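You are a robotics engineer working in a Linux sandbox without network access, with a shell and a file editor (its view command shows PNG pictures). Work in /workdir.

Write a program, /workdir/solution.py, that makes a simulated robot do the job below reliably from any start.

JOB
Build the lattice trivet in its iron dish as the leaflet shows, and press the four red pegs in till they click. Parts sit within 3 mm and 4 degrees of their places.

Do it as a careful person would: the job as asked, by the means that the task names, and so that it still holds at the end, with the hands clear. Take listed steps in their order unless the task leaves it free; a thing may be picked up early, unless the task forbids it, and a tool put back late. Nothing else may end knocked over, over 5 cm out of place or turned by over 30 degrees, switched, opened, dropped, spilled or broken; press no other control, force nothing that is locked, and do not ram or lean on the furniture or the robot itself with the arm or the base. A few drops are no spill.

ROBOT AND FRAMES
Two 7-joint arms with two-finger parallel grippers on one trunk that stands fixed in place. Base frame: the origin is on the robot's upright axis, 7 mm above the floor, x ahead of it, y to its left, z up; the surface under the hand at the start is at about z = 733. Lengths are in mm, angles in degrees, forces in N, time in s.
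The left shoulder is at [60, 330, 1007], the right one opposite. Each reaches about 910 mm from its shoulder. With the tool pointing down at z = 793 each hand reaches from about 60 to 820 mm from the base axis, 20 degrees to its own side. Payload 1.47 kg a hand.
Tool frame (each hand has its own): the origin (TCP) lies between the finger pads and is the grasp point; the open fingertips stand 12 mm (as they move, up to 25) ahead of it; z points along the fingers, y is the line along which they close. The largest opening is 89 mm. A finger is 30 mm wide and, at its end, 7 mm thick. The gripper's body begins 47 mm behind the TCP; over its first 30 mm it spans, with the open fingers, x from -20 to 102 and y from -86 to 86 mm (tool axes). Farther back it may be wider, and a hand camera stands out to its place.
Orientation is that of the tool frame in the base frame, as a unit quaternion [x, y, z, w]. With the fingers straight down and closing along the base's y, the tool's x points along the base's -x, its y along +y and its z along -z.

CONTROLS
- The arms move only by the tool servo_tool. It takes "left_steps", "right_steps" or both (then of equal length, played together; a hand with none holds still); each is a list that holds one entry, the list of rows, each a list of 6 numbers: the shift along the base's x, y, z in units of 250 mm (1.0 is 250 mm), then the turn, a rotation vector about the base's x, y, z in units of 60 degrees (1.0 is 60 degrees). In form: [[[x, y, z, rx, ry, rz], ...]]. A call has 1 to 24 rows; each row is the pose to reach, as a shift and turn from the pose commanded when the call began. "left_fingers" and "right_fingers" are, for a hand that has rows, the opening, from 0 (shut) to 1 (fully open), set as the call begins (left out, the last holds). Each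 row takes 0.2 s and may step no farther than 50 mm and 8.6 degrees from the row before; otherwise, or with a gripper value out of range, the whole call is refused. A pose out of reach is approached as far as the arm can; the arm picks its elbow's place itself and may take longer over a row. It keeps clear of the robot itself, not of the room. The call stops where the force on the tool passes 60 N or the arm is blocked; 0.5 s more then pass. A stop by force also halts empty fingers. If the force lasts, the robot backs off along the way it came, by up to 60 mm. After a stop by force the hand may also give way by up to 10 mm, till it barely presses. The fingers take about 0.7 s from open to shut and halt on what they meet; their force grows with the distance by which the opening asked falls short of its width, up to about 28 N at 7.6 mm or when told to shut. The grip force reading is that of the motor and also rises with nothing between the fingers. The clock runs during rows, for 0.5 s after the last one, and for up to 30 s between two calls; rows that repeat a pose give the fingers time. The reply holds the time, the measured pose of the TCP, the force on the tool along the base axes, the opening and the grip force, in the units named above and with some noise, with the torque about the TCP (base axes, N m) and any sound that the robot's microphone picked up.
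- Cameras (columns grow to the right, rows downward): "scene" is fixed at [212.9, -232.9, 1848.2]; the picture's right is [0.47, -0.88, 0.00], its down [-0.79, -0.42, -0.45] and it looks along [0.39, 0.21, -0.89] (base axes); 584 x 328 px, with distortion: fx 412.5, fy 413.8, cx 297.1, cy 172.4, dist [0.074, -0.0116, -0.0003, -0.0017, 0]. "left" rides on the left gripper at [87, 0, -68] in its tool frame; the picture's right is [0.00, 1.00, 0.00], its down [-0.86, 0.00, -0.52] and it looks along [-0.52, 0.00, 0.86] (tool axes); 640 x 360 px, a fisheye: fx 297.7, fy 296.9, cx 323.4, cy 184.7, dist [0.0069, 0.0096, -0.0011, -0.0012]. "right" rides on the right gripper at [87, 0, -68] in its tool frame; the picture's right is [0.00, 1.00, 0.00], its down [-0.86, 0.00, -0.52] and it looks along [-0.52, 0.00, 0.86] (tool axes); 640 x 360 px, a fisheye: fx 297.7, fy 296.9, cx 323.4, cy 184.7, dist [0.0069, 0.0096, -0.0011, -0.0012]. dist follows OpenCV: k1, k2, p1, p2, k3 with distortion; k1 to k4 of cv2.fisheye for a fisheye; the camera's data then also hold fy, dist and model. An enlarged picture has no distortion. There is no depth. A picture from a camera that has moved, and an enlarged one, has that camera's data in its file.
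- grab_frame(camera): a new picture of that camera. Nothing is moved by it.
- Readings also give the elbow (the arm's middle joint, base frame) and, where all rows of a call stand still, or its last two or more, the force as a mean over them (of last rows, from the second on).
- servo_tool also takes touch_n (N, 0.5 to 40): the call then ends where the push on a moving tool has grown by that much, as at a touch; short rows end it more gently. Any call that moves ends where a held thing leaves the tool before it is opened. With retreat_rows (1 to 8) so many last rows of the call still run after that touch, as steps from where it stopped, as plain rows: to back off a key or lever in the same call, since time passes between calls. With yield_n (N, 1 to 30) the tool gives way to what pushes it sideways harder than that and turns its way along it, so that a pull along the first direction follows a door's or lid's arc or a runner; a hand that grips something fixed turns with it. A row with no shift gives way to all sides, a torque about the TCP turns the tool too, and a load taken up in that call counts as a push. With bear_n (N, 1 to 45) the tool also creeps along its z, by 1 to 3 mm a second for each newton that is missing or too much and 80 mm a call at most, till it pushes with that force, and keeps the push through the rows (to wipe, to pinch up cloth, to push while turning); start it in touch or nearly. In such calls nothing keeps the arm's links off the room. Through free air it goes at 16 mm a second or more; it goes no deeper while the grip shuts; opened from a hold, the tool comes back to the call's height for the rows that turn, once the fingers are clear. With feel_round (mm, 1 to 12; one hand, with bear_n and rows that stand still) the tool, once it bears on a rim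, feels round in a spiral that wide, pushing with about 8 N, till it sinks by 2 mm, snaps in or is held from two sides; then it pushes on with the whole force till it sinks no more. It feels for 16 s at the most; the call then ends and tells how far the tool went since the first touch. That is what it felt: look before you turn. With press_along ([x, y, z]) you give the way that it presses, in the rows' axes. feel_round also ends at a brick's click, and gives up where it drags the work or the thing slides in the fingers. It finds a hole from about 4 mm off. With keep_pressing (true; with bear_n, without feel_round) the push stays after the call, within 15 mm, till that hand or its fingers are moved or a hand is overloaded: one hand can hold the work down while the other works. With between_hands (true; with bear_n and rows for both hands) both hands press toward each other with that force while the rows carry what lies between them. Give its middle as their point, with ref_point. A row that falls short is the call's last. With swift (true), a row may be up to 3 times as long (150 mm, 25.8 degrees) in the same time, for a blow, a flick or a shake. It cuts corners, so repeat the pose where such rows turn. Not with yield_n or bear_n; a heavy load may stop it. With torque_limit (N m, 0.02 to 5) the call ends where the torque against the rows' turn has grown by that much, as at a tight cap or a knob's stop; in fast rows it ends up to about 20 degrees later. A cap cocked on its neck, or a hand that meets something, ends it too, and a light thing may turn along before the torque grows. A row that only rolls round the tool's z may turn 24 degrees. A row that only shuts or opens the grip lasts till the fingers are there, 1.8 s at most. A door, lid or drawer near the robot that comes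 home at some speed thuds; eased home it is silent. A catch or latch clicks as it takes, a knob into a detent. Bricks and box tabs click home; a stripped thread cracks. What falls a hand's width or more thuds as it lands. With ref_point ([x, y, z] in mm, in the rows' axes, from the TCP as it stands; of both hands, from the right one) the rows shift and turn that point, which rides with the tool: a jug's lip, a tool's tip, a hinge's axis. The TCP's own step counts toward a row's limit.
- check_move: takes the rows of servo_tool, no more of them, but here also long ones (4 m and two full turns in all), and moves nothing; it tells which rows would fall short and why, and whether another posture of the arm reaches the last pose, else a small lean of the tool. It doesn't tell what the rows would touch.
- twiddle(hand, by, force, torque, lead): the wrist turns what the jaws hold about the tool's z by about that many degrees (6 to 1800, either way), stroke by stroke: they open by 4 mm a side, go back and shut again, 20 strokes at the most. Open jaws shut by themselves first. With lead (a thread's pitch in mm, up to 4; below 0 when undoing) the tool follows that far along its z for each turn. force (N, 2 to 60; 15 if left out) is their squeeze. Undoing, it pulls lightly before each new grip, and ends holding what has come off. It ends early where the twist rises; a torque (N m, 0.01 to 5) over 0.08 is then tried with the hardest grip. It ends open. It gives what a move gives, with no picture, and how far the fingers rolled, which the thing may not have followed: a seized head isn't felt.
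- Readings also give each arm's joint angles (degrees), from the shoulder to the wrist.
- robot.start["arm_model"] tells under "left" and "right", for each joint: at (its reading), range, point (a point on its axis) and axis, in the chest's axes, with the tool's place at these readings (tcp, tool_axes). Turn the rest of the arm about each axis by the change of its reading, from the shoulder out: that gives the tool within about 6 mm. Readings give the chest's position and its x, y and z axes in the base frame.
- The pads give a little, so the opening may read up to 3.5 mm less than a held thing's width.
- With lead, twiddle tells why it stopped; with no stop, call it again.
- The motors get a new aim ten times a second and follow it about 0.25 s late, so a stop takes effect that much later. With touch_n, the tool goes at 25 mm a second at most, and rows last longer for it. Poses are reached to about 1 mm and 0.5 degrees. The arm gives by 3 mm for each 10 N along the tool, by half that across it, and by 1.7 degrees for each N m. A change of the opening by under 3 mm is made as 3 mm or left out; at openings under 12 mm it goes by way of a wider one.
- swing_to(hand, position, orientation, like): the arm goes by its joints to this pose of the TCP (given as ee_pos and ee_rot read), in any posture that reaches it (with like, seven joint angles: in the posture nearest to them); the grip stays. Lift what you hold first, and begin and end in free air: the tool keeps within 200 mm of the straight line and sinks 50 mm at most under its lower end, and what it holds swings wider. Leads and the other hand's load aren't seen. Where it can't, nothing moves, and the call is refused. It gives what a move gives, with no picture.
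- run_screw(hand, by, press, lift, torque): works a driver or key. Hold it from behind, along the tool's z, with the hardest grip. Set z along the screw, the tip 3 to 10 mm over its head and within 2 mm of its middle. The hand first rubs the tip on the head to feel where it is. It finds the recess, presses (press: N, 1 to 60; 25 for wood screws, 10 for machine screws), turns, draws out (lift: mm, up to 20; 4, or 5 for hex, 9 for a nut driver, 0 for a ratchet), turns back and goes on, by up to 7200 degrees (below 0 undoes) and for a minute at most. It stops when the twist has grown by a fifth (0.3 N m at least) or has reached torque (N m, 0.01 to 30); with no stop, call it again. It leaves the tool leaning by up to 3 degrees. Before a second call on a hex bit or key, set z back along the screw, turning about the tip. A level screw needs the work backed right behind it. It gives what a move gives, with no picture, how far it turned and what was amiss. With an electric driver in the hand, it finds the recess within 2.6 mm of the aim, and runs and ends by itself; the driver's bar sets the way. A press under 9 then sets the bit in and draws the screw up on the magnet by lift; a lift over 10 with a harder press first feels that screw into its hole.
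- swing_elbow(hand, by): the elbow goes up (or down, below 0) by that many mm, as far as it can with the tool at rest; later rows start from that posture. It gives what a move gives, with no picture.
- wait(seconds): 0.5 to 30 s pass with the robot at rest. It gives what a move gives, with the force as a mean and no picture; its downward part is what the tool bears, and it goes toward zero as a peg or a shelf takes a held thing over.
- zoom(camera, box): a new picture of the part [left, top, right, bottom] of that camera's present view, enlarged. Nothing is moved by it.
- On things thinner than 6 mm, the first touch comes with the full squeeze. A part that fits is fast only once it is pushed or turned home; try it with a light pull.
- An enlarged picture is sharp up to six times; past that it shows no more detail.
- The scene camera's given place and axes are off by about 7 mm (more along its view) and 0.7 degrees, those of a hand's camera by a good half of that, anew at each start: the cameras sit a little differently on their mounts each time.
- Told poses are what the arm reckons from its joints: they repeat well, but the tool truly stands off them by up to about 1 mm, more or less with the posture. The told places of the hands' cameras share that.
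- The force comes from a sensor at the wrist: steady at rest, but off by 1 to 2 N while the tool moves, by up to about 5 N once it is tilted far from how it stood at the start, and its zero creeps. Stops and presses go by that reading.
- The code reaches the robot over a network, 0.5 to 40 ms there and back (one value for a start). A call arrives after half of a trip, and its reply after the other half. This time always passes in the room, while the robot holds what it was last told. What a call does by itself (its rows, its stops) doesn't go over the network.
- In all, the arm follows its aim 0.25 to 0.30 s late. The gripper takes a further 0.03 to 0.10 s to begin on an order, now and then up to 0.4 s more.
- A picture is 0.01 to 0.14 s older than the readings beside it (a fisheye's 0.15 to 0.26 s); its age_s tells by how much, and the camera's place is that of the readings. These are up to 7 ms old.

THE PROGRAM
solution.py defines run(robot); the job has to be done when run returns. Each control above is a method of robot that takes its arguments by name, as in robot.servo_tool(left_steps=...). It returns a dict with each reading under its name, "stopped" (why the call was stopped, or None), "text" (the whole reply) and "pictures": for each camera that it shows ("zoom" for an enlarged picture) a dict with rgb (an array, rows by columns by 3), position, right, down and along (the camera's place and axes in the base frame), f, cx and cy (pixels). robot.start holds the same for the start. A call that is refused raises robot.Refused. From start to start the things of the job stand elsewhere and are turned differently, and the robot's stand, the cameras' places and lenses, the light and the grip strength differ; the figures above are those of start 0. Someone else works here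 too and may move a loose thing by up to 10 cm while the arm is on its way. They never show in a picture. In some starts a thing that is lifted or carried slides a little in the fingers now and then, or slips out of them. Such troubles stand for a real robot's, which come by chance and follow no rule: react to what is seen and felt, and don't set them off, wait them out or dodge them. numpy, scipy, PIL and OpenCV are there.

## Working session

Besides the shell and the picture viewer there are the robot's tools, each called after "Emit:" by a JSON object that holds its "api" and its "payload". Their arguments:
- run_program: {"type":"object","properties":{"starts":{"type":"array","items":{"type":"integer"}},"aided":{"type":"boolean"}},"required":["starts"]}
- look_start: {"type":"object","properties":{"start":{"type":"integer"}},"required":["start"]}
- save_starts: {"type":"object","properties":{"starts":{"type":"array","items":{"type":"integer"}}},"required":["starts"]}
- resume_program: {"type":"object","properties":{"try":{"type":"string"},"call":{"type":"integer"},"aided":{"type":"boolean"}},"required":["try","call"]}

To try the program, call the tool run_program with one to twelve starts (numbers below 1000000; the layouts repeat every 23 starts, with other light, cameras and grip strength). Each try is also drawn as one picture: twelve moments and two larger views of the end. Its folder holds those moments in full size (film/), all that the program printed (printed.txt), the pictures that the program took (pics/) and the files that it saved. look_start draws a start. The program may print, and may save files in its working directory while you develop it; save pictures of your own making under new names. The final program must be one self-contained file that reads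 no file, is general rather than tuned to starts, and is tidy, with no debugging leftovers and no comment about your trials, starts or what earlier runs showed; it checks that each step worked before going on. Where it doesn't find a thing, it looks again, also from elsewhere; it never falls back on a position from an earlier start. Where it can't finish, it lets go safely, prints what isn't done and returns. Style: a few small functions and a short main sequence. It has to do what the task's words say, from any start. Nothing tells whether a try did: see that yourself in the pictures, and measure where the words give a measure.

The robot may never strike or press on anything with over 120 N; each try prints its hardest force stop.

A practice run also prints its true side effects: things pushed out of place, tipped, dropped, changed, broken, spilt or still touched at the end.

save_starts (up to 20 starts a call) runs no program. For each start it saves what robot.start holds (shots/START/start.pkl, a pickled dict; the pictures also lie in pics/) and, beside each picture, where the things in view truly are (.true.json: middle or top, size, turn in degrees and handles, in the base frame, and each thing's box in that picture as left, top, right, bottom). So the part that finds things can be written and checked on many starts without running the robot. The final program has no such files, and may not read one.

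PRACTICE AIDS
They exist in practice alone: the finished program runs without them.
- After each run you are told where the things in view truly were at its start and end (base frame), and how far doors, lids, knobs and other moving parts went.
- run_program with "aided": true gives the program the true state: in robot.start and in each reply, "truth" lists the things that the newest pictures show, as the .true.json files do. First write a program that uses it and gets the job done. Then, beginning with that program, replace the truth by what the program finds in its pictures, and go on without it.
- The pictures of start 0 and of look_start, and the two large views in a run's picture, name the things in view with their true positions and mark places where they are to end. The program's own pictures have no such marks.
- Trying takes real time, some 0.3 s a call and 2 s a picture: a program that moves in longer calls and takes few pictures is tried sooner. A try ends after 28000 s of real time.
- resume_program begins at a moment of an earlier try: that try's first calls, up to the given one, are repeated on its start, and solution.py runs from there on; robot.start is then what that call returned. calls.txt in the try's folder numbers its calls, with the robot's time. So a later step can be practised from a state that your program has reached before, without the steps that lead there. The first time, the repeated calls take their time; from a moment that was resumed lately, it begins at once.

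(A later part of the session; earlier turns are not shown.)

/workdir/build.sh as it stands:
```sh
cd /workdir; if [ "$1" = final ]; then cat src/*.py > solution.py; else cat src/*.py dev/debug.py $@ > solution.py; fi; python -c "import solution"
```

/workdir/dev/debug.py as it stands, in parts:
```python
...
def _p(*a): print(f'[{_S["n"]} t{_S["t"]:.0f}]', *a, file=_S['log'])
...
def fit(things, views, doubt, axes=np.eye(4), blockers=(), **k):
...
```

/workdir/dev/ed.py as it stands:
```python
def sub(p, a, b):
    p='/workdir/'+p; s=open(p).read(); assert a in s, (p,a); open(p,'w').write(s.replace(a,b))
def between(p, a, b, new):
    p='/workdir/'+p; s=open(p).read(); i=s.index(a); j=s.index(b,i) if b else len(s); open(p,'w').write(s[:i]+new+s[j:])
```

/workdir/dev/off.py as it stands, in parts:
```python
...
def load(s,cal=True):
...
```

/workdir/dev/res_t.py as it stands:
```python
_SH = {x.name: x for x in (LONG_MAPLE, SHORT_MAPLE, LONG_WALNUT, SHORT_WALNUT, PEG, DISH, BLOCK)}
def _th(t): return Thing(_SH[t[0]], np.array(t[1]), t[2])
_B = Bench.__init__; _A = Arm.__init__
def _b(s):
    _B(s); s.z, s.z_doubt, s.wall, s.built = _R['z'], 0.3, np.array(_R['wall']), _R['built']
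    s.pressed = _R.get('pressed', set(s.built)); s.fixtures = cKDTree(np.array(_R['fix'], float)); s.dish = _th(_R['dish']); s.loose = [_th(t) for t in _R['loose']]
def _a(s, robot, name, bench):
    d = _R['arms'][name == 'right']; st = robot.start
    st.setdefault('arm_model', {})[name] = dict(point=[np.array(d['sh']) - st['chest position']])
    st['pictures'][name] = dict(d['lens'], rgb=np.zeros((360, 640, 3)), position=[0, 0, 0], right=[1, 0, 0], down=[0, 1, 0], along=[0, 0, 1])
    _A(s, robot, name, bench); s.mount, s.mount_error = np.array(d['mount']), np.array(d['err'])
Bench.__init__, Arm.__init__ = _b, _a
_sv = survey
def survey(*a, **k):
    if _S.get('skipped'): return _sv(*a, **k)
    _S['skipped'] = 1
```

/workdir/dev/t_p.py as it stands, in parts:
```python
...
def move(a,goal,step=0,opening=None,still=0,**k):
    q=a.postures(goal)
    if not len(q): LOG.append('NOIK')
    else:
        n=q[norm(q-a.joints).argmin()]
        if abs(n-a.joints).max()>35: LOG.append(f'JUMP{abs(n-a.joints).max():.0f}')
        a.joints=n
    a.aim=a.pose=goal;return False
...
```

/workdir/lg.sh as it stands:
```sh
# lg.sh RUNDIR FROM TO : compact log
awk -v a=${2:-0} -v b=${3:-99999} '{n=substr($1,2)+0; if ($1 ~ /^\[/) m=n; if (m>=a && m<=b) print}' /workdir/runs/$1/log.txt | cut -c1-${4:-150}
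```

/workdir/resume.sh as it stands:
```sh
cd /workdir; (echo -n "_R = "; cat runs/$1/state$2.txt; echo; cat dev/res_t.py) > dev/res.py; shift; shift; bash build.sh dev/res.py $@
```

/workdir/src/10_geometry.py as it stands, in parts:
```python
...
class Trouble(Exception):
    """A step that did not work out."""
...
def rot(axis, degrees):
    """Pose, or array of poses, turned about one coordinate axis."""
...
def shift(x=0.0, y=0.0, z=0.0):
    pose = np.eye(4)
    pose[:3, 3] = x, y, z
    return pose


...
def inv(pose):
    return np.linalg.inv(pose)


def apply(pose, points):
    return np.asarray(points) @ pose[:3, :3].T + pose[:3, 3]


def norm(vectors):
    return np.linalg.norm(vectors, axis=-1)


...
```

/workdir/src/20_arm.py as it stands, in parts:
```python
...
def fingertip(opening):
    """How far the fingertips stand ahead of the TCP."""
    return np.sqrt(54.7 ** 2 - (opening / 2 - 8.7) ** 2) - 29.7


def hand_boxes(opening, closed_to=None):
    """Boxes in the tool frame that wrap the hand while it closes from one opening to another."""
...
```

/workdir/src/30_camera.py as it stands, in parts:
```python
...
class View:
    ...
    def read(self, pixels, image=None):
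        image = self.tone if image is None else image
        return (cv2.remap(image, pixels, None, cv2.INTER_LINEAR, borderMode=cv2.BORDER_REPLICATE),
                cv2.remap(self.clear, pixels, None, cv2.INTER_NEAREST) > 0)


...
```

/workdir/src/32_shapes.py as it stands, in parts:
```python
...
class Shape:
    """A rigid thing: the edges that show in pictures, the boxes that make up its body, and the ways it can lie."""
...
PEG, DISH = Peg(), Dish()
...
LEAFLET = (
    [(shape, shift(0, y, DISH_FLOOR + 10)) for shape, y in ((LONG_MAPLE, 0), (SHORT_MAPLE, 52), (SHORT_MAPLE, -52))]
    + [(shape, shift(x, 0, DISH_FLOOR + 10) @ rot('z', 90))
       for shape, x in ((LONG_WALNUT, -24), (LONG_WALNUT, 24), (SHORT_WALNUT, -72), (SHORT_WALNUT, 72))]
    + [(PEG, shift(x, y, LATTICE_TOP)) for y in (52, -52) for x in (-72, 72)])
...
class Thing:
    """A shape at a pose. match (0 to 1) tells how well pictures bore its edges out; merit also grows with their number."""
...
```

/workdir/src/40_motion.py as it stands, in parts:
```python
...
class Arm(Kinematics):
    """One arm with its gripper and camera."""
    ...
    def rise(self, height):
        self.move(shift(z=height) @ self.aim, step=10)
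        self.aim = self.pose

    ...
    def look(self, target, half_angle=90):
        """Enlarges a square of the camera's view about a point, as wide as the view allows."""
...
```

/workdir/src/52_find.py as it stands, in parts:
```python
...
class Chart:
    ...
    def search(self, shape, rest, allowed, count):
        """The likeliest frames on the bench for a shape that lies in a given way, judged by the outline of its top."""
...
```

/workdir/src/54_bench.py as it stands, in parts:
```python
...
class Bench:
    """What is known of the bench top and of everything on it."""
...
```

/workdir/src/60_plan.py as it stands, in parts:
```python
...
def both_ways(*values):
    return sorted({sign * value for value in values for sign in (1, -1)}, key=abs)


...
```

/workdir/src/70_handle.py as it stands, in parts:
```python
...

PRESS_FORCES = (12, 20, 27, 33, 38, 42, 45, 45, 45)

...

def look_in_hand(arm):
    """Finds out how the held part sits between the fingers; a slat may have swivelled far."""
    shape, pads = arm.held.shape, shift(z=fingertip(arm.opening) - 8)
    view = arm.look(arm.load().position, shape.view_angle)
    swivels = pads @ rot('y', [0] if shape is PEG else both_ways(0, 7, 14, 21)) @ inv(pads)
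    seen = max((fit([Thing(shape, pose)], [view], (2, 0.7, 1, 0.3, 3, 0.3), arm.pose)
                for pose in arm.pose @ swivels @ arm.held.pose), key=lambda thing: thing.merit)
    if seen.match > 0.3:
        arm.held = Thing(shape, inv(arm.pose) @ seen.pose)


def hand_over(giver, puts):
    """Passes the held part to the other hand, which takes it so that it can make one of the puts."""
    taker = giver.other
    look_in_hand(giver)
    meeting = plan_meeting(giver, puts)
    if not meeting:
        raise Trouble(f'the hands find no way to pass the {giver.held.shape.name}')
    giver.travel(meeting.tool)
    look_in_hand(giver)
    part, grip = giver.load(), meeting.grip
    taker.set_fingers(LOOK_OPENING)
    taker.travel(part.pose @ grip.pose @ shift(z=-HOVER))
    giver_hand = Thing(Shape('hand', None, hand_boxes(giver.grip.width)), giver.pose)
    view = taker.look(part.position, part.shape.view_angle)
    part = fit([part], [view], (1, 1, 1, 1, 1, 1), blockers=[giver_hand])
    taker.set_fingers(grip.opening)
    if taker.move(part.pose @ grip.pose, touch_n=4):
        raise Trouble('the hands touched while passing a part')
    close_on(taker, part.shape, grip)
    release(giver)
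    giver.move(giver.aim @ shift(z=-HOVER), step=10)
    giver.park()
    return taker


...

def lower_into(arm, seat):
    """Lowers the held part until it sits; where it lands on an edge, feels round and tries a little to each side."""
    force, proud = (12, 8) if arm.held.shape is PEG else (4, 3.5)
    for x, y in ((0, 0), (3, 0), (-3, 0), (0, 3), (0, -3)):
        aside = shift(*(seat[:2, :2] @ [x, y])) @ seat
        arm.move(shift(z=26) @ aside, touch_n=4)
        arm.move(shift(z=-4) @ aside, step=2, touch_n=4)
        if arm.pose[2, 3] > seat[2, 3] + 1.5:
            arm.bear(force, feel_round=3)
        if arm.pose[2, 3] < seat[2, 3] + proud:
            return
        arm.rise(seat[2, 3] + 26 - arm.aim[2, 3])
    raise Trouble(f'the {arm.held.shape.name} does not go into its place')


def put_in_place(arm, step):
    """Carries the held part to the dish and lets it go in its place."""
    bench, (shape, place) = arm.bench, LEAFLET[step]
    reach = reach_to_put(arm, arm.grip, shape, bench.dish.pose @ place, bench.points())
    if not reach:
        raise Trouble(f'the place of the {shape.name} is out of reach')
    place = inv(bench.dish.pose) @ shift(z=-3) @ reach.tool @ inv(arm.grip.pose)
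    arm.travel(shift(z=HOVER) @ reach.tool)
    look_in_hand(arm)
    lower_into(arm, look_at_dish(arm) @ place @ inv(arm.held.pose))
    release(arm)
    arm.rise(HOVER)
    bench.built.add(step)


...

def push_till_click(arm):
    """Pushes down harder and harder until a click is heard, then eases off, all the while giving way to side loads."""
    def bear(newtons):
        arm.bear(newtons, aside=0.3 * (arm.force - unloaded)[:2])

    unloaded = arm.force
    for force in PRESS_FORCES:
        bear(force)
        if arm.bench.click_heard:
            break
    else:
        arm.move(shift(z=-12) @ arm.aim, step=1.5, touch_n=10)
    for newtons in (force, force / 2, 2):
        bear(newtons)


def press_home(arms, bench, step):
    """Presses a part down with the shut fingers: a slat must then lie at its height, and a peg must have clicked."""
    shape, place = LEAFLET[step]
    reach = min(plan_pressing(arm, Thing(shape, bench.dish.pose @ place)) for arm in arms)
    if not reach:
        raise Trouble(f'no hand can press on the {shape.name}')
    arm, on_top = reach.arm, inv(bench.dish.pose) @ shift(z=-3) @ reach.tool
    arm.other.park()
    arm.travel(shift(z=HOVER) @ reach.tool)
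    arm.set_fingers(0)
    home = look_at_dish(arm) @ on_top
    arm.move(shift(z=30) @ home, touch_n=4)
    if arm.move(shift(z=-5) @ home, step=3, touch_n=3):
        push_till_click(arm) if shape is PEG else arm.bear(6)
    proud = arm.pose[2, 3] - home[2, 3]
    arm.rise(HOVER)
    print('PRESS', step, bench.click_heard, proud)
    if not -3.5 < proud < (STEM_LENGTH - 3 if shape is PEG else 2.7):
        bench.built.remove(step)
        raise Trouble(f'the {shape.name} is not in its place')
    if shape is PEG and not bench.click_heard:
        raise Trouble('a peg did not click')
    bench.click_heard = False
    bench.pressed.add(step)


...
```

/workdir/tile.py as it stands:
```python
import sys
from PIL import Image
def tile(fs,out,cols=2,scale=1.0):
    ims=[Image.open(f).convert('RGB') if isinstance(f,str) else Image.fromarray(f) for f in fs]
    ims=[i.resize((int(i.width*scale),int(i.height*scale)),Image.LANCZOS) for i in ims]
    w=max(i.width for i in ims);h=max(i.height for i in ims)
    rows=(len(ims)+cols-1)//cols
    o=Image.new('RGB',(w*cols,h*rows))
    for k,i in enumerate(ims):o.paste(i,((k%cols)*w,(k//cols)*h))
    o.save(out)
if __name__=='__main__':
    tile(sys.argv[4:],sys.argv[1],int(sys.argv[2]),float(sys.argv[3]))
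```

View /workdir/pics/o.png

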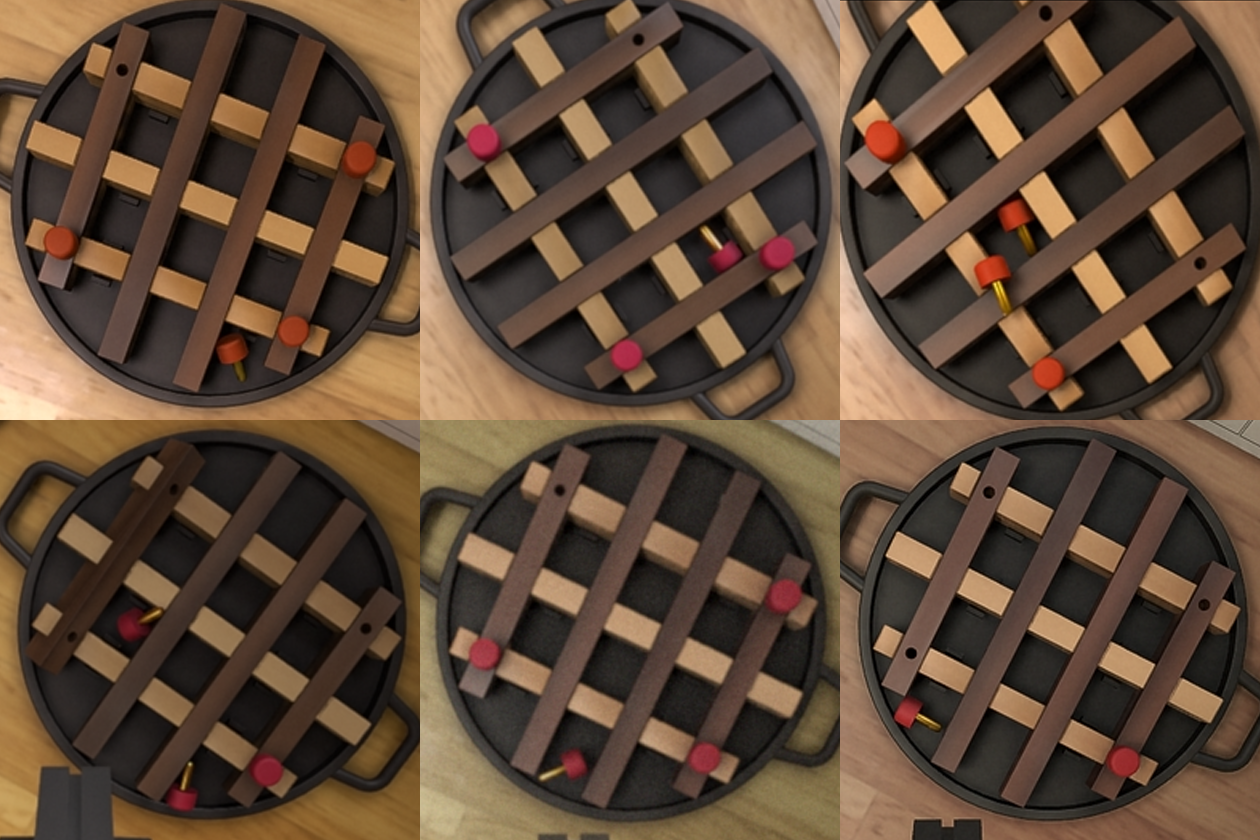

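```bash
cd /workdir && bash lg.sh 025_start53 404 472 165 | sed "s/, 'press_along': \[0, 0, -1\]//; s/the force on the tool change/TOUCH/" | grep -v "swing\|plan "
```

```text
[404 t733]     servo r {'touch_n': 3} [ 570.8 -186.4  806.9] F [ 0.7 -0.2  0.4] w 0.0  TOUCH
[405 t735]     servo r {'bear_n': 12} [ 572.8 -185.3  807. ] F [-0.8 -0.3 12. ] w 0.0  
[406 t738]     servo r {'bear_n': 20} [ 574.1 -184.8  806.3] F [-3.4 -1.  19.9] w 0.0  
[407 t740]     servo r {'bear_n': 27} [ 574.  -184.7  806.1] F [-6.1 -1.8 27.9] w 0.0  
[408 t742]     servo r {'bear_n': 33} [ 573.8 -184.6  805.8] F [-6.  -2.3 33.6] w 0.0  
[409 t745]     servo r {'bear_n': 38} [ 570.3 -186.3  800.1] F [-8.8 -4.1 37.3] w 0.0  
[409 t745] SOUND ['heard: snap']
[410 t747]     servo r {'bear_n': 38} [ 570.1 -186.4  800.2] F [-5.1 -2.5 38.1] w 0.0  
[411 t749]     servo r {'bear_n': 19.0} [ 569.8 -186.5  800.3] F [ 7.   1.2 18.2] w 0.0  
[412 t752]     servo r {'bear_n': 2} [ 562.8 -188.1  800.4] F [1.9 0.2 2.4] w 0.0  
[413 t754]     servo r  [ 561.4 -188.4  848.9] F [0.5 0.  0.1] w 0.0  
PRESS 7 True 1.253316178033515
[413 t754] >> fetch [8]
[413 t754] >> take []
[415 t774]     servo l {'left_fingers': 40} [379.4 494.2 966.7] F [-0.4  0.2  0.2] w 40.0  
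[418 t778]   peg_at 97 m=0.80 [372.44   1.16 747.51] [-0.  0. -1.] [-1.6  0.2  0.3 13.1]
[419 t780]     servo l {'left_fingers': 17} [374.    0.7 827.3] F [-0.4  0.1  0.2] w 17.3  
[420 t781]     servo l {'touch_n': 4} [372.4   1.3 806.4] F [-0.7  0.3 -0.5] w 17.3  
[421 t783]     servo l {'touch_n': 4} [372.9   0.8 776.9] F [-0.2  0.1  0.2] w 17.3  
[422 t784]     servo l {'left_fingers': 0} [372.8   0.8 776.8] F [-0.2  0.1  0.3] w 6.1  
[423 t786]     servo l  [372.2   1.1 827.1] F [-0.2 -0.1  0.1] w 6.1  
[423 t786] >> hand_over []
[425 t787]   fit 98 <genexpr> red peg 1 m=0.93 [-1.3  0.3  0.1  0.  -2.4  0. ] err [ -1.8   0.7  -0.8 -34. ]
[430 t797]   fit 99 <genexpr> red peg 1 m=0.92 [-0.5  0.1  0.   0.  -0.2  0. ] err [ 1.  -1.3  0.9  3.9]
[431 t799]     servo r {'right_fingers': 40} [ 379.8 -378.7  966.5] F [ 0.4  0.2 -0.1] w 40.0  
[434 t802]   fit 100 hand_over red peg 1 m=0.70 [-0.8  1.1 -1.6  0.9 -0.  -0.3] err [ 0.1 -0.2 -0.6  2.1]
[435 t804]     servo r {'right_fingers': 29} [421.9 -51.  899.6] F [-0.4  0.3  1.5] w 28.8  
[436 t806]     servo r {'touch_n': 4} [420.6   0.5 896. ] F [-0.3  0.4  1.5] w 28.8  
[437 t808]     servo r {'right_fingers': 0} [420.6   0.6 896.7] F [-0.3  0.3  3. ] w 17.6  
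[438 t809]     servo l {'left_fingers': 17} [420.2  54.4 897.1] F [-0.5  0.   0.4] w 16.6  
[439 t811]     servo l  [420.6 104.3 897.6] F [-0.7  0.2  0.6] w 16.6  
[440 t813] >> put_in_place [8]
[445 t819]   fit 101 <genexpr> red peg 1 m=0.75 [-1.   0.3  0.8  0.  -0.   0. ] err [-0.5 -2.1 -1.8 33.8]
[447 t820]   fit 102 look_at_dish dish 9 m=0.63 [ 0.2 -0.   0.5  0.  -0.3 -0. ] err [-0.1 -1.8  0.6 -0.1]
[447 t820]   fit 103 look_at_dish long maple slat 8 m=0.73 [ 0.  0. -0. -0. -0.  0.] err [-0.2 -1.7  0.1 -0.1]
[448 t822]     servo r {'touch_n': 4} [573.8 -41.  816.9] F [ 0.6 -0.1 -0.1] w 17.6  
[449 t824]     servo r {'touch_n': 4} [573.7 -41.  805.4] F [ 0.5 -0.2 -0.3] w 17.6  TOUCH
[450 t842]     servo r {'bear_n': 12, 'feel_round': 3} [573.5 -40.8 801.3] F [ 1.6 -0.8  6. ] w 17.6  
[451 t843]     servo r  [573.1 -41.7 810.5] F [ 7.1  0.8 -2.8] w 17.6  
[452 t844]     servo r {'touch_n': 4} [575.5 -40.8 816.6] F [ 3.4 -1.4 -1.2] w 17.6  
[453 t846]     servo r {'touch_n': 4} [573.6 -39.2 803.3] F [ 1.3 -1.4  0.2] w 17.6  TOUCH
[454 t863]     servo r {'bear_n': 12, 'feel_round': 3} [574.1 -39.2 801.3] F [ 4.4 -6.9 10.3] w 17.6  
[455 t864]     servo r  [572.3 -38.7 807.9] F [ 7.7 -3.9 -4.2] w 17.6  
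[456 t865]     servo r {'touch_n': 4} [571. -40. 818.] F [ 7.9 -1.  -2.9] w 17.6  
[457 t867]     servo r {'touch_n': 4} [569.  -39.1 811.6] F [ 2.9 -0.8 -1.3] w 17.6  TOUCH
[458 t881]     servo r {'bear_n': 12, 'feel_round': 3} [571.4 -42.8 802.5] F [ 0.3 -1.3  3. ] w 17.6  it sank and bears again, or 
[459 t882]     servo r  [571.2 -43.4 814.7] F [ 0.5 -0.4 -0.1] w 17.6  
[460 t883]     servo r {'touch_n': 4} [575.8 -44.1 816.7] F [ 0.3 -0.2 -0.3] w 17.6  
[461 t885]     servo r {'touch_n': 4} [575.9 -43.3 807.3] F [ 0.3 -0.4  0.3] w 17.6  TOUCH
[462 t902]     servo r {'bear_n': 12, 'feel_round': 3} [577.2 -44.6 807.2] F [-0.7  2.6  6.5] w 17.6  
[463 t903]     servo r  [576.2 -48.2 811.9] F [ 0.5 -0.5 -0.5] w 17.6  
[464 t904]     servo r {'touch_n': 4} [572.9 -38.  816.6] F [ 0.6 -0.4 -0.5] w 17.6  
[465 t906]     servo r {'touch_n': 4} [573.  -38.3 807.2] F [ 0.8 -0.3  0.2] w 17.6  TOUCH
[466 t913]     servo r {'bear_n': 12, 'feel_round': 3} [569.8 -38.9 802.4] F [ 0.4 -0.5  1.9] w 17.6  it sank and bears again, or 
[467 t914]     servo r  [570.  -39.3 815.5] F [ 0.5 -0.2 -0.5] w 17.6  
[467 t914] TROUBLE the red peg does not go into its place
Setback: the red peg does not go into its place.
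[467 t914] >> free_hands []
[470 t918]     servo r  [569.4 -38.6 865.6] F [ 0.4 -0.2 -0.4] w 17.6  
[470 t918] >> set_down []
[472 t926]     servo r {'touch_n': 3} [399.8 110.4 780. ] F [ 0.5 -0.4 -0.3] w 17.6  
```

```bash
cd /workdir && bash lg.sh 025_start49 360 404 165 | sed "s/, 'press_along': \[0, 0, -1\]//; s/the force on the tool change/TOUCH/" | grep -v "swing\|plan_d\|fingers" | head -36; echo; bash lg.sh 025_start47 186 215 165 | sed "s/, 'press_along': \[0, 0, -1\]//; s/the force on the tool change/TOUCH/" | grep -v "swing\|plan_d\|fingers" | head -14;  bash lg.sh 025_start47 215 300 | grep " dish \["
```

```text
[361 t633]   fit 89 <genexpr> red peg 1 m=0.94 [-0.8  0.2  0.2  0.  -2.3  0. ] err [ -1.7   0.1  -0.1 -40.3]
[361 t633]   plan plan_meeting left 5.9 5.1s (array([460.,  54., 897.]), array([ 0.  , -1.  , -0.02]), array([-0.,  0., 26.]), 18.0)
[366 t644]   fit 90 <genexpr> red peg 1 m=0.96 [-0.8  0.1  0.   0.  -0.5  0. ] err [ -0.1  -0.5   2.3 -58.1]
[370 t649]   fit 91 hand_over red peg 1 m=0.74 [-0.1  0.6 -2.9  0.7 -0.   0.3] err [ -0.2   0.1  -0.6 -40.4]
[372 t653]     servo r {'touch_n': 4} [459.8  -0.6 894.9] F [ 0.3 -1.6 -0.4] w 28.8  
[375 t657]     servo l  [460.4 104.4 897.9] F [-0.3 -0.2 -0.3] w 16.8  
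[376 t660] >> put_in_place [7]
[381 t665]   fit 92 <genexpr> red peg 1 m=0.69 [-0.7 -0.1  0.7  0.1 -1.2  0. ] err [-0.1  0.1 -0.3 40.6]
[383 t666]   fit 93 look_at_dish dish 8 m=0.63 [ 0.2 -0.1 -0.1  0.   0.1 -0.3] err [ 0.7 -0.   0.4 -0.6]
[383 t666]   fit 94 look_at_dish long maple slat 7 m=0.69 [ 0. -0. -0. -0. -0. -0.] err [-0.3 -1.   0.9  0.4]
[384 t668]     servo r {'touch_n': 4} [ 597.3 -225.5  816.1] F [-0.1 -0.3 -0.7] w 17.6  
[385 t671]     servo r {'touch_n': 4} [ 598.2 -225.3  803.8] F [-0.4 -0.5  0.3] w 17.6  TOUCH
[386 t688]     servo r {'bear_n': 12, 'feel_round': 3} [ 598.  -226.5  802.1] F [0.7 1.9 5.9] w 17.6  
[387 t689]     servo r  [ 595.4 -228.4  810.7] F [ 1.4  1.3 -0.2] w 17.6  
[388 t690]     servo r {'touch_n': 4} [ 599.7 -225.5  817.4] F [-0.5 -1.  -0.8] w 17.6  
[389 t692]     servo r {'touch_n': 4} [ 600.9 -225.2  807.8] F [-0.3 -0.4 -0.2] w 17.6  TOUCH
[390 t709]     servo r {'bear_n': 12, 'feel_round': 3} [ 603.7 -223.9  807.8] F [-2.9  0.2  8.3] w 17.6  
[391 t710]     servo r  [ 602.8 -224.8  811.7] F [-0.2 -0.5 -0.6] w 17.6  
[392 t711]     servo r {'touch_n': 4} [ 594.4 -226.1  816.1] F [-0.2 -0.6 -0.8] w 17.6  
[393 t713]     servo r {'touch_n': 4} [ 594.9 -225.9  807.9] F [-0.3 -0.3 -0.3] w 17.6  TOUCH
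[394 t730]     servo r {'bear_n': 12, 'feel_round': 3} [ 596.8 -224.3  807.6] F [-3.7 -0.8  7.8] w 17.6  
[395 t731]     servo r  [ 595.7 -225.2  811.2] F [-0.2 -0.3 -0.6] w 17.6  
[396 t732]     servo r {'touch_n': 4} [ 598.4 -228.4  816.6] F [-0.4 -0.5 -0.7] w 17.6  
[397 t734]     servo r {'touch_n': 4} [ 599.3 -228.1  807.6] F [-0.3 -0.4 -0.5] w 17.6  TOUCH
[398 t751]     servo r {'bear_n': 12, 'feel_round': 3} [ 601.3 -226.2  807.1] F [-4.2 -0.6  7.8] w 17.6  
[399 t752]     servo r  [ 600.3 -226.9  812. ] F [-0.2 -0.2 -1. ] w 17.6  
[400 t753]     servo r {'touch_n': 4} [ 597.1 -222.8  816.4] F [-0.3 -0.4 -0.8] w 17.6  
[401 t755]     servo r {'touch_n': 4} [ 598.  -222.5  807.3] F [-0.2 -0.3 -0.3] w 17.6  TOUCH
[402 t772]     servo r {'bear_n': 12, 'feel_round': 3} [ 599.3 -217.7  802.3] F [ 1.4 -2.   6.2] w 17.6  
[403 t773]     servo r  [ 596.1 -217.5  811.3] F [-0.5 -0.6 -1. ] w 17.6  
[403 t773] TROUBLE the red peg does not go into its place
Setback: the red peg does not go into its place.
[403 t773] >> free_hands []

[187 t332]     servo r  [ 771.6 -584.3  838.6] F [-0.3  0.5 -0.2] w 16.0  
[187 t332] >> put_in_place [4]
[192 t337]   fit 49 <genexpr> long walnut slat 1 m=0.77 [ 0.   0.   0.1  0.  -0.9 -0. ] err [ 1.1  0.4  1.6 -0.3]
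[192 t337]   fit 50 <genexpr> long walnut slat 1 m=0.76 [-1.8 -0.3  0.  -0.1 -4.8  0.2] err [ 1.3  0.7 -2.3 -0.5]
[192 t337]   fit 51 <genexpr> long walnut slat 1 m=0.67 [ 1.8  0.3  0.2  0.1  2.9 -0.2] err [ 1.3  0.2  5.7 -0.1]
[192 t337]   fit 52 <genexpr> long walnut slat 1 m=0.24 [-4.2 -0.8 -0.3 -0.  -2.5  0.2] err [ 1.3  1.3 -5.8 -0.5]
[192 t337]   fit 53 <genexpr> long walnut slat 1 m=0.90 [ 4.2  0.   0.1 -0.   5.4  0. ] err [ 2.5  0.2 10.3 -0.3]
[192 t337]   fit 54 <genexpr> long walnut slat 1 m=0.12 [ 0.1  0.3 -0.  -0.1  0.5  0.1] err [-2.   0.8 12.8 -0.4]
[192 t337]   fit 55 <genexpr> long walnut slat 1 m=0.10 [-0.1 -0.5  0.1 -0.  -1.1 -0.2] err [ 7.8 -0.3 -7.6 -0.1]
[194 t339]   fit 56 look_at_dish dish 5 m=0.54 [ 0.2  0.3  0.5 -0.  -0.1 -0.1] err [ 1.4  1.2  1.4 -0.3]
[194 t339]   fit 57 look_at_dish long maple slat 4 m=0.70 [ 0.2  0.  -0.   0.  -0.  -0.1] err [ 1.3  0.4  1.8 -0.4]
[195 t341]     servo r {'touch_n': 4} [ 693.4 -263.8  816.9] F [-0.6  0.6  1.1] w 16.0  
[196 t344]     servo r {'touch_n': 4} [ 693.7 -263.4  795.4] F [0.6 0.4 1.5] w 16.0  TOUCH
[197 t355]     servo r {'bear_n': 4, 'feel_round': 3} [ 694.1 -261.6  795.3] F [-0.6  0.7  0.6] w 16.0  it sank and bears again, or 
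[285 t487]       dish [ 671. -284.  749.] 79 [-0.  0.  1.] m=0.55 [ 0.9  0.7  1.2 -0.1]
```

```bash
cd /workdir && cat > dev/ins.py <<'EOF'
import re,sys
for d in sys.argv[1:]:
    out=[];on=False
    for l in open(d+'/log.txt'):
        m=re.search(r'>> (\w+) \[(\d*)',l)
        if m:
            on=m[1]=='put_in_place' and int(m[2])>=7; z0=None
            if on: out.append(f'| {m[2]}:')
            continue
        m=re.search(r't(\d+)\] +servo . (\{.*\})? \[(.*?)\] F \[(.*?)\] w \S+ +(.*)',l)
        if on and m and m[2]:
            z=float(m[3].split()[2]); t=int(m[1])
            if 'touch' in m[2]:
                if z0 is None: z0=z-26
                elif m[5]: out.append(f't{z-z0:.1f}')
            if 'bear' in m[2]: out.append(f'b{z-z0:.1f}({t-tl}s,{float(m[4].split()[2]):.0f}N)')
        if m: tl=int(m[1])
        if on and 'snap' in l: out.append('SNAP')
    print(d[5:],' '.join(out)[:330])
EOF
python dev/ins.py runs/0{17,19,25}_*; python tile.py pics/o.png 3 1 runs/025_start47/fit049.jpg runs/025_start47/fit053.jpg runs/025_start53/fit101.jpg; sed -n 450p runs/025_start53/calls.txt | cut -c1-300
```

```text
017_start0 | 7: t10.5 | 8: t9.7 | 9: t9.1 | 10: t15.1 t16.5 t10.3
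017_start1 | 7: t14.2 t15.8 t11.2 | 8: t15.6 t16.3 t11.3 | 9: t15.3 t15.4 t13.9 t15.4 t15.4 t15.3 t10.3 | 10: t13.9 t14.6 t11.7
017_start2 | 7: t15.2 t15.6 t8.9 | 8: t12.4 | 9: t14.9 t17.5 t10.3 | 10: t11.9
017_start3 | 7: t4.9 | 8: t10.4 | 9: t14.3 t15.2 t10.0 | 10: t6.3
017_start5 | 7: t10.4 | 8: t14.4 t15.6 t10.7 | 9: t12.0 | 10: t14.6 t16.7 t11.4
017_start6 | 7: t14.8 t16.8 t9.7 | 8: t16.7 t17.0 t11.2 | 9: t14.8 t16.5 t11.6 | 10: t15.1 t16.5 t12.0
019_start10 | 7: t6.9 b0.9(4s,1N) SNAP | 8: t17.7 b4.7(7s,1N) | 9: t12.7 b1.0(16s,-2N) SNAP | 10: t16.0 b3.2(4s,1N)
019_start11 | 7: t9.2 b3.6(10s,2N) | 8: t15.5 b4.0(7s,1N) | 9: t16.0 b5.8(3s,2N) | 10: t14.2 b3.3(3s,1N)
019_start24 | 7: | 7: t15.7 b-2.1(9s,-0N) SNAP | 8: t16.2 b4.7(7s,-1N) | 9: t15.6 b-0.2(5s,1N) SNAP | 10: t12.7 b-2.0(6s,-1N) SNAP
019_start7 | 7: t20.9 b6.5(6s,1N) | 8: t10.6 b1.1(3s,0N) SNAP | 9: t9.6 b-0.2(11s,-1N) SNAP | 10: t6.4 b2.2(3s,0N) SNAP
019_start8 | 7: t11.5 b4.6(4s,2N) | 8: t12.1 b5.2(3s,2N) | 9: t15.3 b5.9(6s,1N) | 10: t11.5 b4.5(4s,1N)
019_start9 | 7: t19.8 b7.5(3s,2N) | 8: t14.7 b4.5(3s,0N) | 9: t16.4 b4.9(8s,0N) | 10: t11.0 b3.4(10s,0N)
025_start46 | 7: t12.0 b3.6(6s,2N) | 8: t8.5 b-0.7(16s,0N) SNAP | 9: t14.7 b-0.5(12s,1N) SNAP
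025_start47 | 7: t10.4 b-1.5(3s,1N) SNAP | 8: t15.4 b0.3(3s,1N) SNAP | 9: t16.2 b3.6(8s,1N)
025_start48 | 7: t11.0 b3.8(3s,0N) | 8: t10.9 b1.4(18s,10N)
025_start49 | 7: t13.7 b12.0(17s,6N) t17.7 b17.7(17s,8N) t17.8 b17.5(17s,8N) t17.5 b17.0(17s,8N) t17.2 b12.2(17s,6N) | 7: t12.1 b9.5(18s,8N) t10.9 b5.5(4s,-0N) | 8: t11.4 b9.0(12s,8N) t15.3 b9.5(10s,2N) t14.7 b14.6(18s,9N) t14.5 b9.3(6s,3N) t14.6 b13.3(8s,10N) | 8: t14.5 b10.3(17s,7N) t16.8 b11.1(7s,3N) t16.5 b14.6(17s,7N) t14.4 b6.1(17s,8N
025_start51 | 7: t11.4 b4.4(6s,1N) | 8: t15.4 b3.7(9s,1N) | 9: t13.6 b3.9(4s,1N)
025_start53 | 7: t14.0 b4.6(4s,1N) | 8: t14.5 b10.4(18s,6N) t12.4 b10.4(17s,10N) t20.7 b11.6(14s,3N) t16.4 b16.3(17s,6N) t16.3 b11.5(7s,2N) | 8: t14.7 b10.9(17s,7N) t20.4 b10.3(18s,8N) t16.7 b16.5(17s,7N) t16.5 b11.0(12s,2N) t26.1 t15.9 b9.9(18s,10N) | 8: t14.6 b11.0(18s,5N) t23.9 t12.8 b11.0(17s,6N) t12.4 b11.0(17s,8N) t16.4 b12.0(7s,2N) t
450 841.9 s servo_tool
```

View /workdir/pics/o.png

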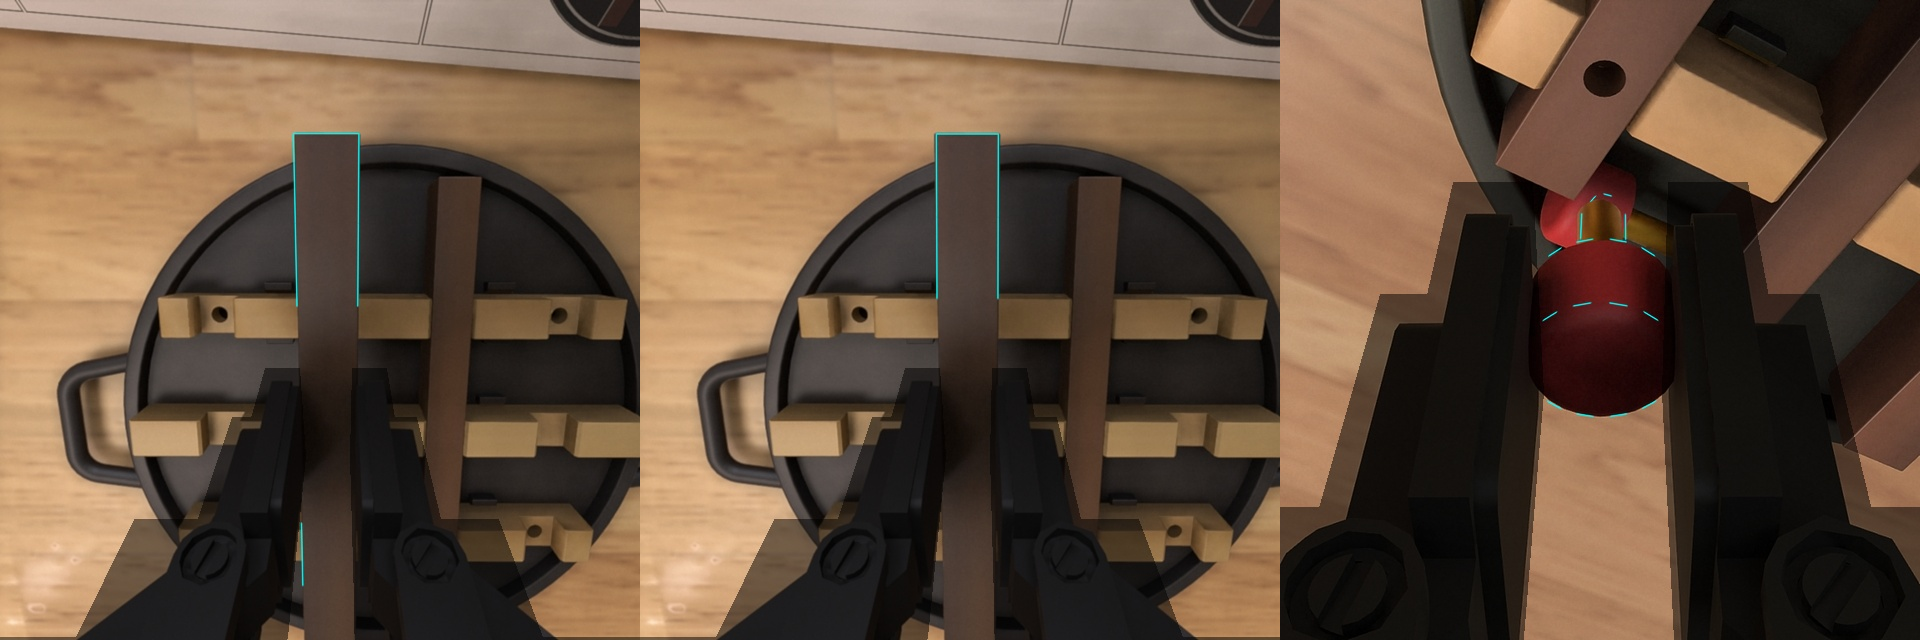

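```bash
cd /workdir && ls runs/025_start53/state*; cat > dev/x3.py <<'EOF'
def _tr(robot, F, tag):
    T = robot.grab_frame(camera='right')['truth']
    for o in T:
        p = apply(inv(F), o['centre'])
        if ('red peg' in o['name'] and norm(p[:2]) < 12) or ('short' in o['name'] and norm(p[:2]) < 80): _p(tag, o['name'], p.round(1), o.get('tilt'), round(o['yaw'], 1))
def _run(robot):
    bench = Bench()
    arms = left, right = Arm(robot, 'left', bench), Arm(robot, 'right', bench)
    left.other, right.other = right, left
    F = shift(*(bench.dish.pose @ LEAFLET[8][1])[:3, 3]); a = right
    _p(F[:3, 3], a.pose)
    _tr(robot, F, 0)
    for f in (4, 8, 12, 16, 20, 25, 30):
        a.bear(f, aside=0.3 * a.force[:2]); _p(a.reply['right_moment']); _tr(robot, F, f)
EOF
bash resume.sh 025_start53 413 dev/x3.py
```

```text
runs/025_start53/state100.txt
runs/025_start53/state127.txt
runs/025_start53/state154.txt
runs/025_start53/state180.txt
runs/025_start53/state207.txt
runs/025_start53/state233.txt
runs/025_start53/state260.txt
runs/025_start53/state358.txt
runs/025_start53/state413.txt
runs/025_start53/state538.txt
runs/025_start53/state663.txt
runs/025_start53/state73.txt
runs/025_start53/state787.txt
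runs/025_start53/state857.txt
```

Emit:
{"api": "resume_program", "payload": {"try": "025_start53", "call": 449, "aided": true}}

```text
start 53: the program ran to its end; ended at 841 s after 16 calls; force stops 0; side effects: tv peg2 is still touched; picture: runs/026_start53/film.png
truly, at the start (base frame, mm): short maple slat middle [461.0, 195.0, 747.0], turned -105.0 degrees; long maple slat middle [624.0, 177.0, 747.0], turned -92.0 degrees; short maple slat middle [545.0, 322.0, 747.0], turned 173.0 degrees; short walnut slat middle [434.0, -390.0, 747.0], turned 77.0 degrees; long walnut slat middle [531.0, -420.0, 747.0], turned -72.0 degrees; long walnut slat middle [715.0, -447.0, 747.0], turned 119.0 degrees; short walnut slat middle [399.0, -211.0, 747.0], turned 29.0 degrees; red peg middle [737.0, 178.0, 751.0], turned -163.0 degrees; red peg middle [530.0, 64.0, 751.0], turned -121.0 degrees; red peg middle [374.0, 1.0, 751.0], turned -11.0 degrees; red peg middle [518.0, 166.0, 751.0], turned -153.0 degrees; setting wheel middle [528.0, 410.0, 742.0], turned -92.0 degrees; mill crank middle [594.0, 425.0, 753.0], turned -92.0 degrees; thumb nut middle [527.0, 467.0, 743.0], turned -92.0 degrees; peg block middle [693.0, 175.0, 748.0], turned -92.0 degrees; bean hopper middle [706.0, 405.0, 768.0], turned -92.0 degrees
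truly, at the end (base frame, mm): short maple slat middle [676.0, -115.0, 754.0], turned -91.0 degrees; long maple slat middle [624.0, -113.0, 754.0], turned -91.0 degrees; short maple slat middle [572.0, -112.0, 754.0], turned 89.0 degrees; short walnut slat middle [626.0, -41.0, 754.0], turned -1.0 degrees; long walnut slat middle [623.0, -138.0, 754.0], turned 179.0 degrees; long walnut slat middle [624.0, -90.0, 754.0], turned -1.0 degrees; short walnut slat middle [623.0, -185.0, 754.0], turned -1.0 degrees; red peg middle [737.0, 178.0, 751.0], turned -163.0 degrees; red peg middle [570.0, -184.0, 761.0], turned -17.0 degrees; red peg middle [574.0, -40.0, 765.0], turned -96.0 degrees; red peg middle [540.0, -61.0, 753.0], turned -6.0 degrees; trivet dish middle [624.0, -113.0, 745.0], turned -91.0 degrees; peg block middle [693.0, 175.0, 748.0], turned -92.0 degrees; thumb nut middle [527.0, 467.0, 743.0], turned -92.0 degrees; thumb nut middle [529.0, 523.0, 743.0], turned -92.0 degrees; thumb nut middle [531.0, 579.0, 743.0], turned -92.0 degrees
[15 t841] END judge 104.8 mm 0.0 deg pegs z [4.8 0.8 4.8 0.8]
```

```bash
cd /workdir && sed "s/, 'press_along': \[0, 0, -1\]//" runs/026_start53/log.txt | cut -c1-120 | head -50; for d in runs/025_* runs/019_*; do echo -n "${d:5}: "; grep -B1 snap $d/log.txt | grep -o "bear_n': [0-9]*" | cut -c10- | tr '\n' ' '; echo; done
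```

```text
[0 t0] [573.04 -41.74 763.61] [[  0.88   0.48   0.01 573.7 ]
 [  0.48  -0.88  -0.   -41.1 ]
 [  0.01   0.    -1.   805.4 ]
 [  0.     0.     0.     1.  ]]
[1 t0] 0 short maple slat [ -1.  -70.3  -9.6] 0 89.0
[1 t0] 0 short walnut slat [52.   0.7 -9.6] 0 -1.0
[1 t0] 0 red peg [-0.   1.7 12.4] 2 -95.0
[2 t827]     servo r {'bear_n': 4} [574.1 -41.1 803.2] F [-0.8 -1.   3.8] w 17.6  
[2 t827] [-0.03, 0.16, 0.0]
[3 t827] 4 short maple slat [ -1.  -70.3  -9.6] 0 89.0
[3 t827] 4 short walnut slat [52.   0.7 -9.6] 0 -1.0
[3 t827] 4 red peg [ 1.   1.7 10.4] 2 -95.0
[4 t829]     servo r {'bear_n': 8} [574.1 -41.1 803. ] F [-1.  -1.7  7.6] w 17.6  
[4 t829] [-0.05, 0.19, -0.01]
[5 t829] 8 short maple slat [ -1.  -70.3  -9.6] 0 89.0
[5 t829] 8 short walnut slat [52.   0.7 -9.6] 0 -1.0
[5 t829] 8 red peg [ 1.   1.7 10.4] 2 -96.0
[6 t832]     servo r {'bear_n': 12} [575.  -40.9 802.2] F [-2.4 -1.5 11.5] w 17.6  
[6 t832] [-0.05, 0.22, -0.01]
[7 t832] 12 short maple slat [ -1.  -70.3  -9.6] 0 89.0
[7 t832] 12 short walnut slat [53.   0.7 -9.6] 0 -1.0
[7 t832] 12 red peg [2.  1.7 9.4] 2 -95.0
[8 t834]     servo r {'bear_n': 16} [574.1 -41.3 795.9] F [-5.9 -3.4 15.6] w 17.6  
[8 t834] [-0.08, 0.26, -0.01]
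[9 t834] 16 short maple slat [ -1.  -70.3  -9.6] 0 89.0
[9 t834] 16 short walnut slat [53.   0.7 -9.6] 0 -1.0
[9 t834] 16 red peg [1.  1.7 3.4] 2 -96.0
[10 t837]     servo r {'bear_n': 20} [573.9 -41.4 795.4] F [-4.7 -2.6 19. ] w 17.6  
[10 t837] [-0.03, 0.21, -0.01]
[11 t837] 20 short maple slat [ -1.  -70.3  -9.6] 0 89.0
[11 t837] 20 short walnut slat [53.   0.7 -9.6] 0 -1.0
[11 t837] 20 red peg [1.  1.7 2.4] 2 -96.0
[12 t839]     servo r {'bear_n': 25} [573.4 -41.5 794.8] F [-4.5 -3.3 23.9] w 17.6  
[12 t839] [-0.05, 0.16, 0.0]
[13 t839] 25 short maple slat [ -1.  -70.3  -9.6] 0 89.0
[13 t839] 25 short walnut slat [53.   0.7 -9.6] 0 -1.0
[13 t839] 25 red peg [1.  1.7 2.4] 2 -96.0
[14 t841]     servo r {'bear_n': 30} [573.9 -41.2 794. ] F [-3.6 -2.6 28.7] w 17.6  
[14 t841] [-0.05, 0.18, 0.0]
[15 t841] 30 short maple slat [ -1.  -70.3  -9.6] 0 89.0
[15 t841] 30 short walnut slat [53.   0.7 -9.6] 0 -1.0
[15 t841] 30 red peg [1.  1.7 1.4] 3 -96.0
[15 t841] errors [[0.0, 0.0, 0.0, 0.0], [1.1, 0.0, 0.0, 0.0], [-0.1, -0.0, 0.0, 0.0], [1.0, -0.4, 0.0, 0.0], [1.0, -0.6,
[15 t841] END judge 104.8 mm 0.0 deg pegs z [4.8 0.8 4.8 0.8]
[15 t841] END cpu 1
025_start46: 33 12 12 
025_start47: 12 12 20 
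025_start48: 27 20 
025_start49: 42 
025_start51: 27 33 33 
025_start53: 38 
019_start10: 12 29 12 29 
019_start11: 22 29 35 29 
019_start24: 12 8 12 12 
019_start7: 15 12 12 12 
019_start8: 29 22 35 35 
019_start9: 22 29 22 22 
```

```bash
cd /workdir && cat > /tmp/e.py <<'EOF'
exec(open('/workdir/dev/ed.py').read())
H='src/70_handle.py'
between(H,'def look_in_hand','def hand_over','''def look_at_load(holder, onlooker, doubt):
    """Finds out how a held part sits between the fingers; a slat that is not where expected may have swivelled."""
    shape, pads, fits = holder.held.shape, shift(z=fingertip(holder.opening) - 8), []
    view = onlooker.look(holder.load().position, shape.view_angle)
    hand = [] if onlooker is holder else [Thing(Shape('hand', None, hand_boxes(holder.grip.width)), holder.pose)]
    for swivel in [0] if shape is PEG else both_ways(0, 7, 14, 21):
        pose = holder.pose @ pads @ rot('y', swivel) @ inv(pads) @ holder.held.pose
        fits.append(fit([Thing(shape, pose)], [view], doubt, holder.pose, hand))
        if fits[-1].match > 0.5:
            break
    seen = max(fits, key=lambda thing: thing.match)
    return seen if seen.match > 0.3 else holder.load()


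def look_in_hand(arm):
    arm.held = Thing(arm.held.shape, inv(arm.pose) @ look_at_load(arm, arm, (2, 0.7, 1, 0.3, 3, 0.3)).pose)


''')
sub(H,'''    giver_hand = Thing(Shape('hand', None, hand_boxes(giver.grip.width)), giver.pose)
    view = taker.look(part.position, part.shape.view_angle)
    part = fit([part], [view], (1, 1, 1, 1, 1, 1), blockers=[giver_hand])
''','''    part = look_at_load(giver, taker, (1, 1, 1, 1, 1.5, 1))
''')
between(H,'def push_till_click','def press_home','')
between(H,'def lower_into','def put_in_place','''def push_till_click(arm, forces):
    """Pushes down with rising forces until a click is heard, then eases off, all the while giving way to side loads."""
    def bear(newtons):
        arm.bear(newtons, aside=0.3 * (arm.force - unloaded)[:2])

    unloaded = arm.force
    for force in forces:
        if force > HARDEST_BEARING:
            arm.move(shift(z=-12) @ arm.aim, step=1.5, touch_n=force - HARDEST_BEARING)
        bear(force := min(force, HARDEST_BEARING))
        if arm.bench.click_heard:
            break
    for newtons in (force, force / 2, 2):
        bear(newtons)


def settle_slat(arm, z):
    """Lets a slat that has touched down find its notches; tells whether the tool got near to height z."""
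    if arm.pose[2, 3] > z + 1.5:
        arm.bear(4, feel_round=3)
    return arm.pose[2, 3] < z + 3.5


def settle_peg(arm, z):
    """Lets a peg that has touched down find its hole and pushes it up to the catch; tells whether it got there."""
    arm.bear(6)
    if arm.pose[2, 3] > z + 13:
        arm.bear(12, feel_round=3)
    if arm.pose[2, 3] < z + 15:
        push_till_click(arm, PRESS_FORCES[:2])
    return arm.pose[2, 3] < z + 8.5


def lower_into(arm, seat):
    """Lowers the held part until it sits; where it lands on an edge, tries a little to each side."""
    settle = settle_peg if arm.held.shape is PEG else settle_slat
    for x, y in ((0, 0), (3, 0), (-3, 0), (0, 3), (0, -3)):
        aside = shift(*(seat[:2, :2] @ [x, y])) @ seat
        arm.move(shift(z=26) @ aside, touch_n=4)
        arm.move(shift(z=-4) @ aside, step=2, touch_n=4)
        if settle(arm, seat[2, 3]):
            return
        arm.rise(seat[2, 3] + 26 - arm.aim[2, 3])
    raise Trouble(f'the {arm.held.shape.name} does not go into its place')


''')
sub(H,'PRESS_FORCES = (12, 20, 27, 33, 38, 42, 45, 45, 45)','HARDEST_BEARING = 45\nPRESS_FORCES = (13, 22, 28, 33, 38, 42, 45, 45, 45, 55)')
sub(H,'push_till_click(arm) if shape is PEG else arm.bear(6)','push_till_click(arm, PRESS_FORCES) if shape is PEG else arm.bear(6)')
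EOF
python /tmp/e.py; python - <<'EOF'
import re,glob
for d in sorted(glob.glob('/workdir/runs/0[12]*_*/log.txt')):
    L=open(d).read().splitlines(); last=''
    for i,l in enumerate(L):
        if '>>' in l or 'FORCED' in l: last=l; k=i
        if 'TROUBLE' in l and 'slipped' in l and 'FORCED' not in last:
            g=[j for j in range(i) if "fingers': 0" in L[j]][-1]; t=lambda l:int(re.search(r't(\d+)\]',l)[1])
            p=[x for x in L[g:i] if 'servo' in x or 'swing' in x]
            print(d[14:-8],l.split('the ')[1].split(' slipped')[0],last.split('>> ')[1],'moves',len(p)-1,'dt',t(l)-t(L[g]),re.search(r'\[[^t\]]*\] F',p[0])[0][:-2],re.search(r'\[[^t\]]*\] F',p[-1])[0][:-2])
EOF
```

```text
017_start0 short maple slat put_in_place [1] moves 2 dt 3 [431.4 119.3 763.1] [432.  119.4 813.5]
017_start3 red peg hand_over [] moves 3 dt 18 [675.1  55.3 776.6] [447.2  52.9 886.5]
019_start24 red peg put_in_place [7] moves 4 dt 8 [459.1  -0.7 907. ] [ 507.5 -115.7  902. ]
019_start24 red peg take [] moves 1 dt 1 [461.3   9.2 776.4] [461.1   9.2 826.4]
024_start31 long walnut slat take [] moves 1 dt 2 [ 830.3 -308.1  772.1] [ 830.1 -308.6  806.9]
024_start34 long walnut slat set_down [] moves 6 dt 15 [493.5  19.1 873.8] [392.7  72.6 792.1]
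025_start48 long maple slat put_in_place [0] moves 2 dt 3 [433.1 132.7 773.9] [ 650.5 -217.   834.1]
025_start48 short maple slat put_in_place [1] moves 2 dt 3 [ 434.  -244.9  773.7] [ 599.5 -213.8  834.8]
025_start48 short maple slat take [] moves 1 dt 2 [655.2 100.4 776.3] [654.9 100.6 811.8]
025_start48 short walnut slat put_in_place [6] moves 2 dt 4 [ 597.1 -490.8  774.3] [ 654.  -379.2  828.5]
```

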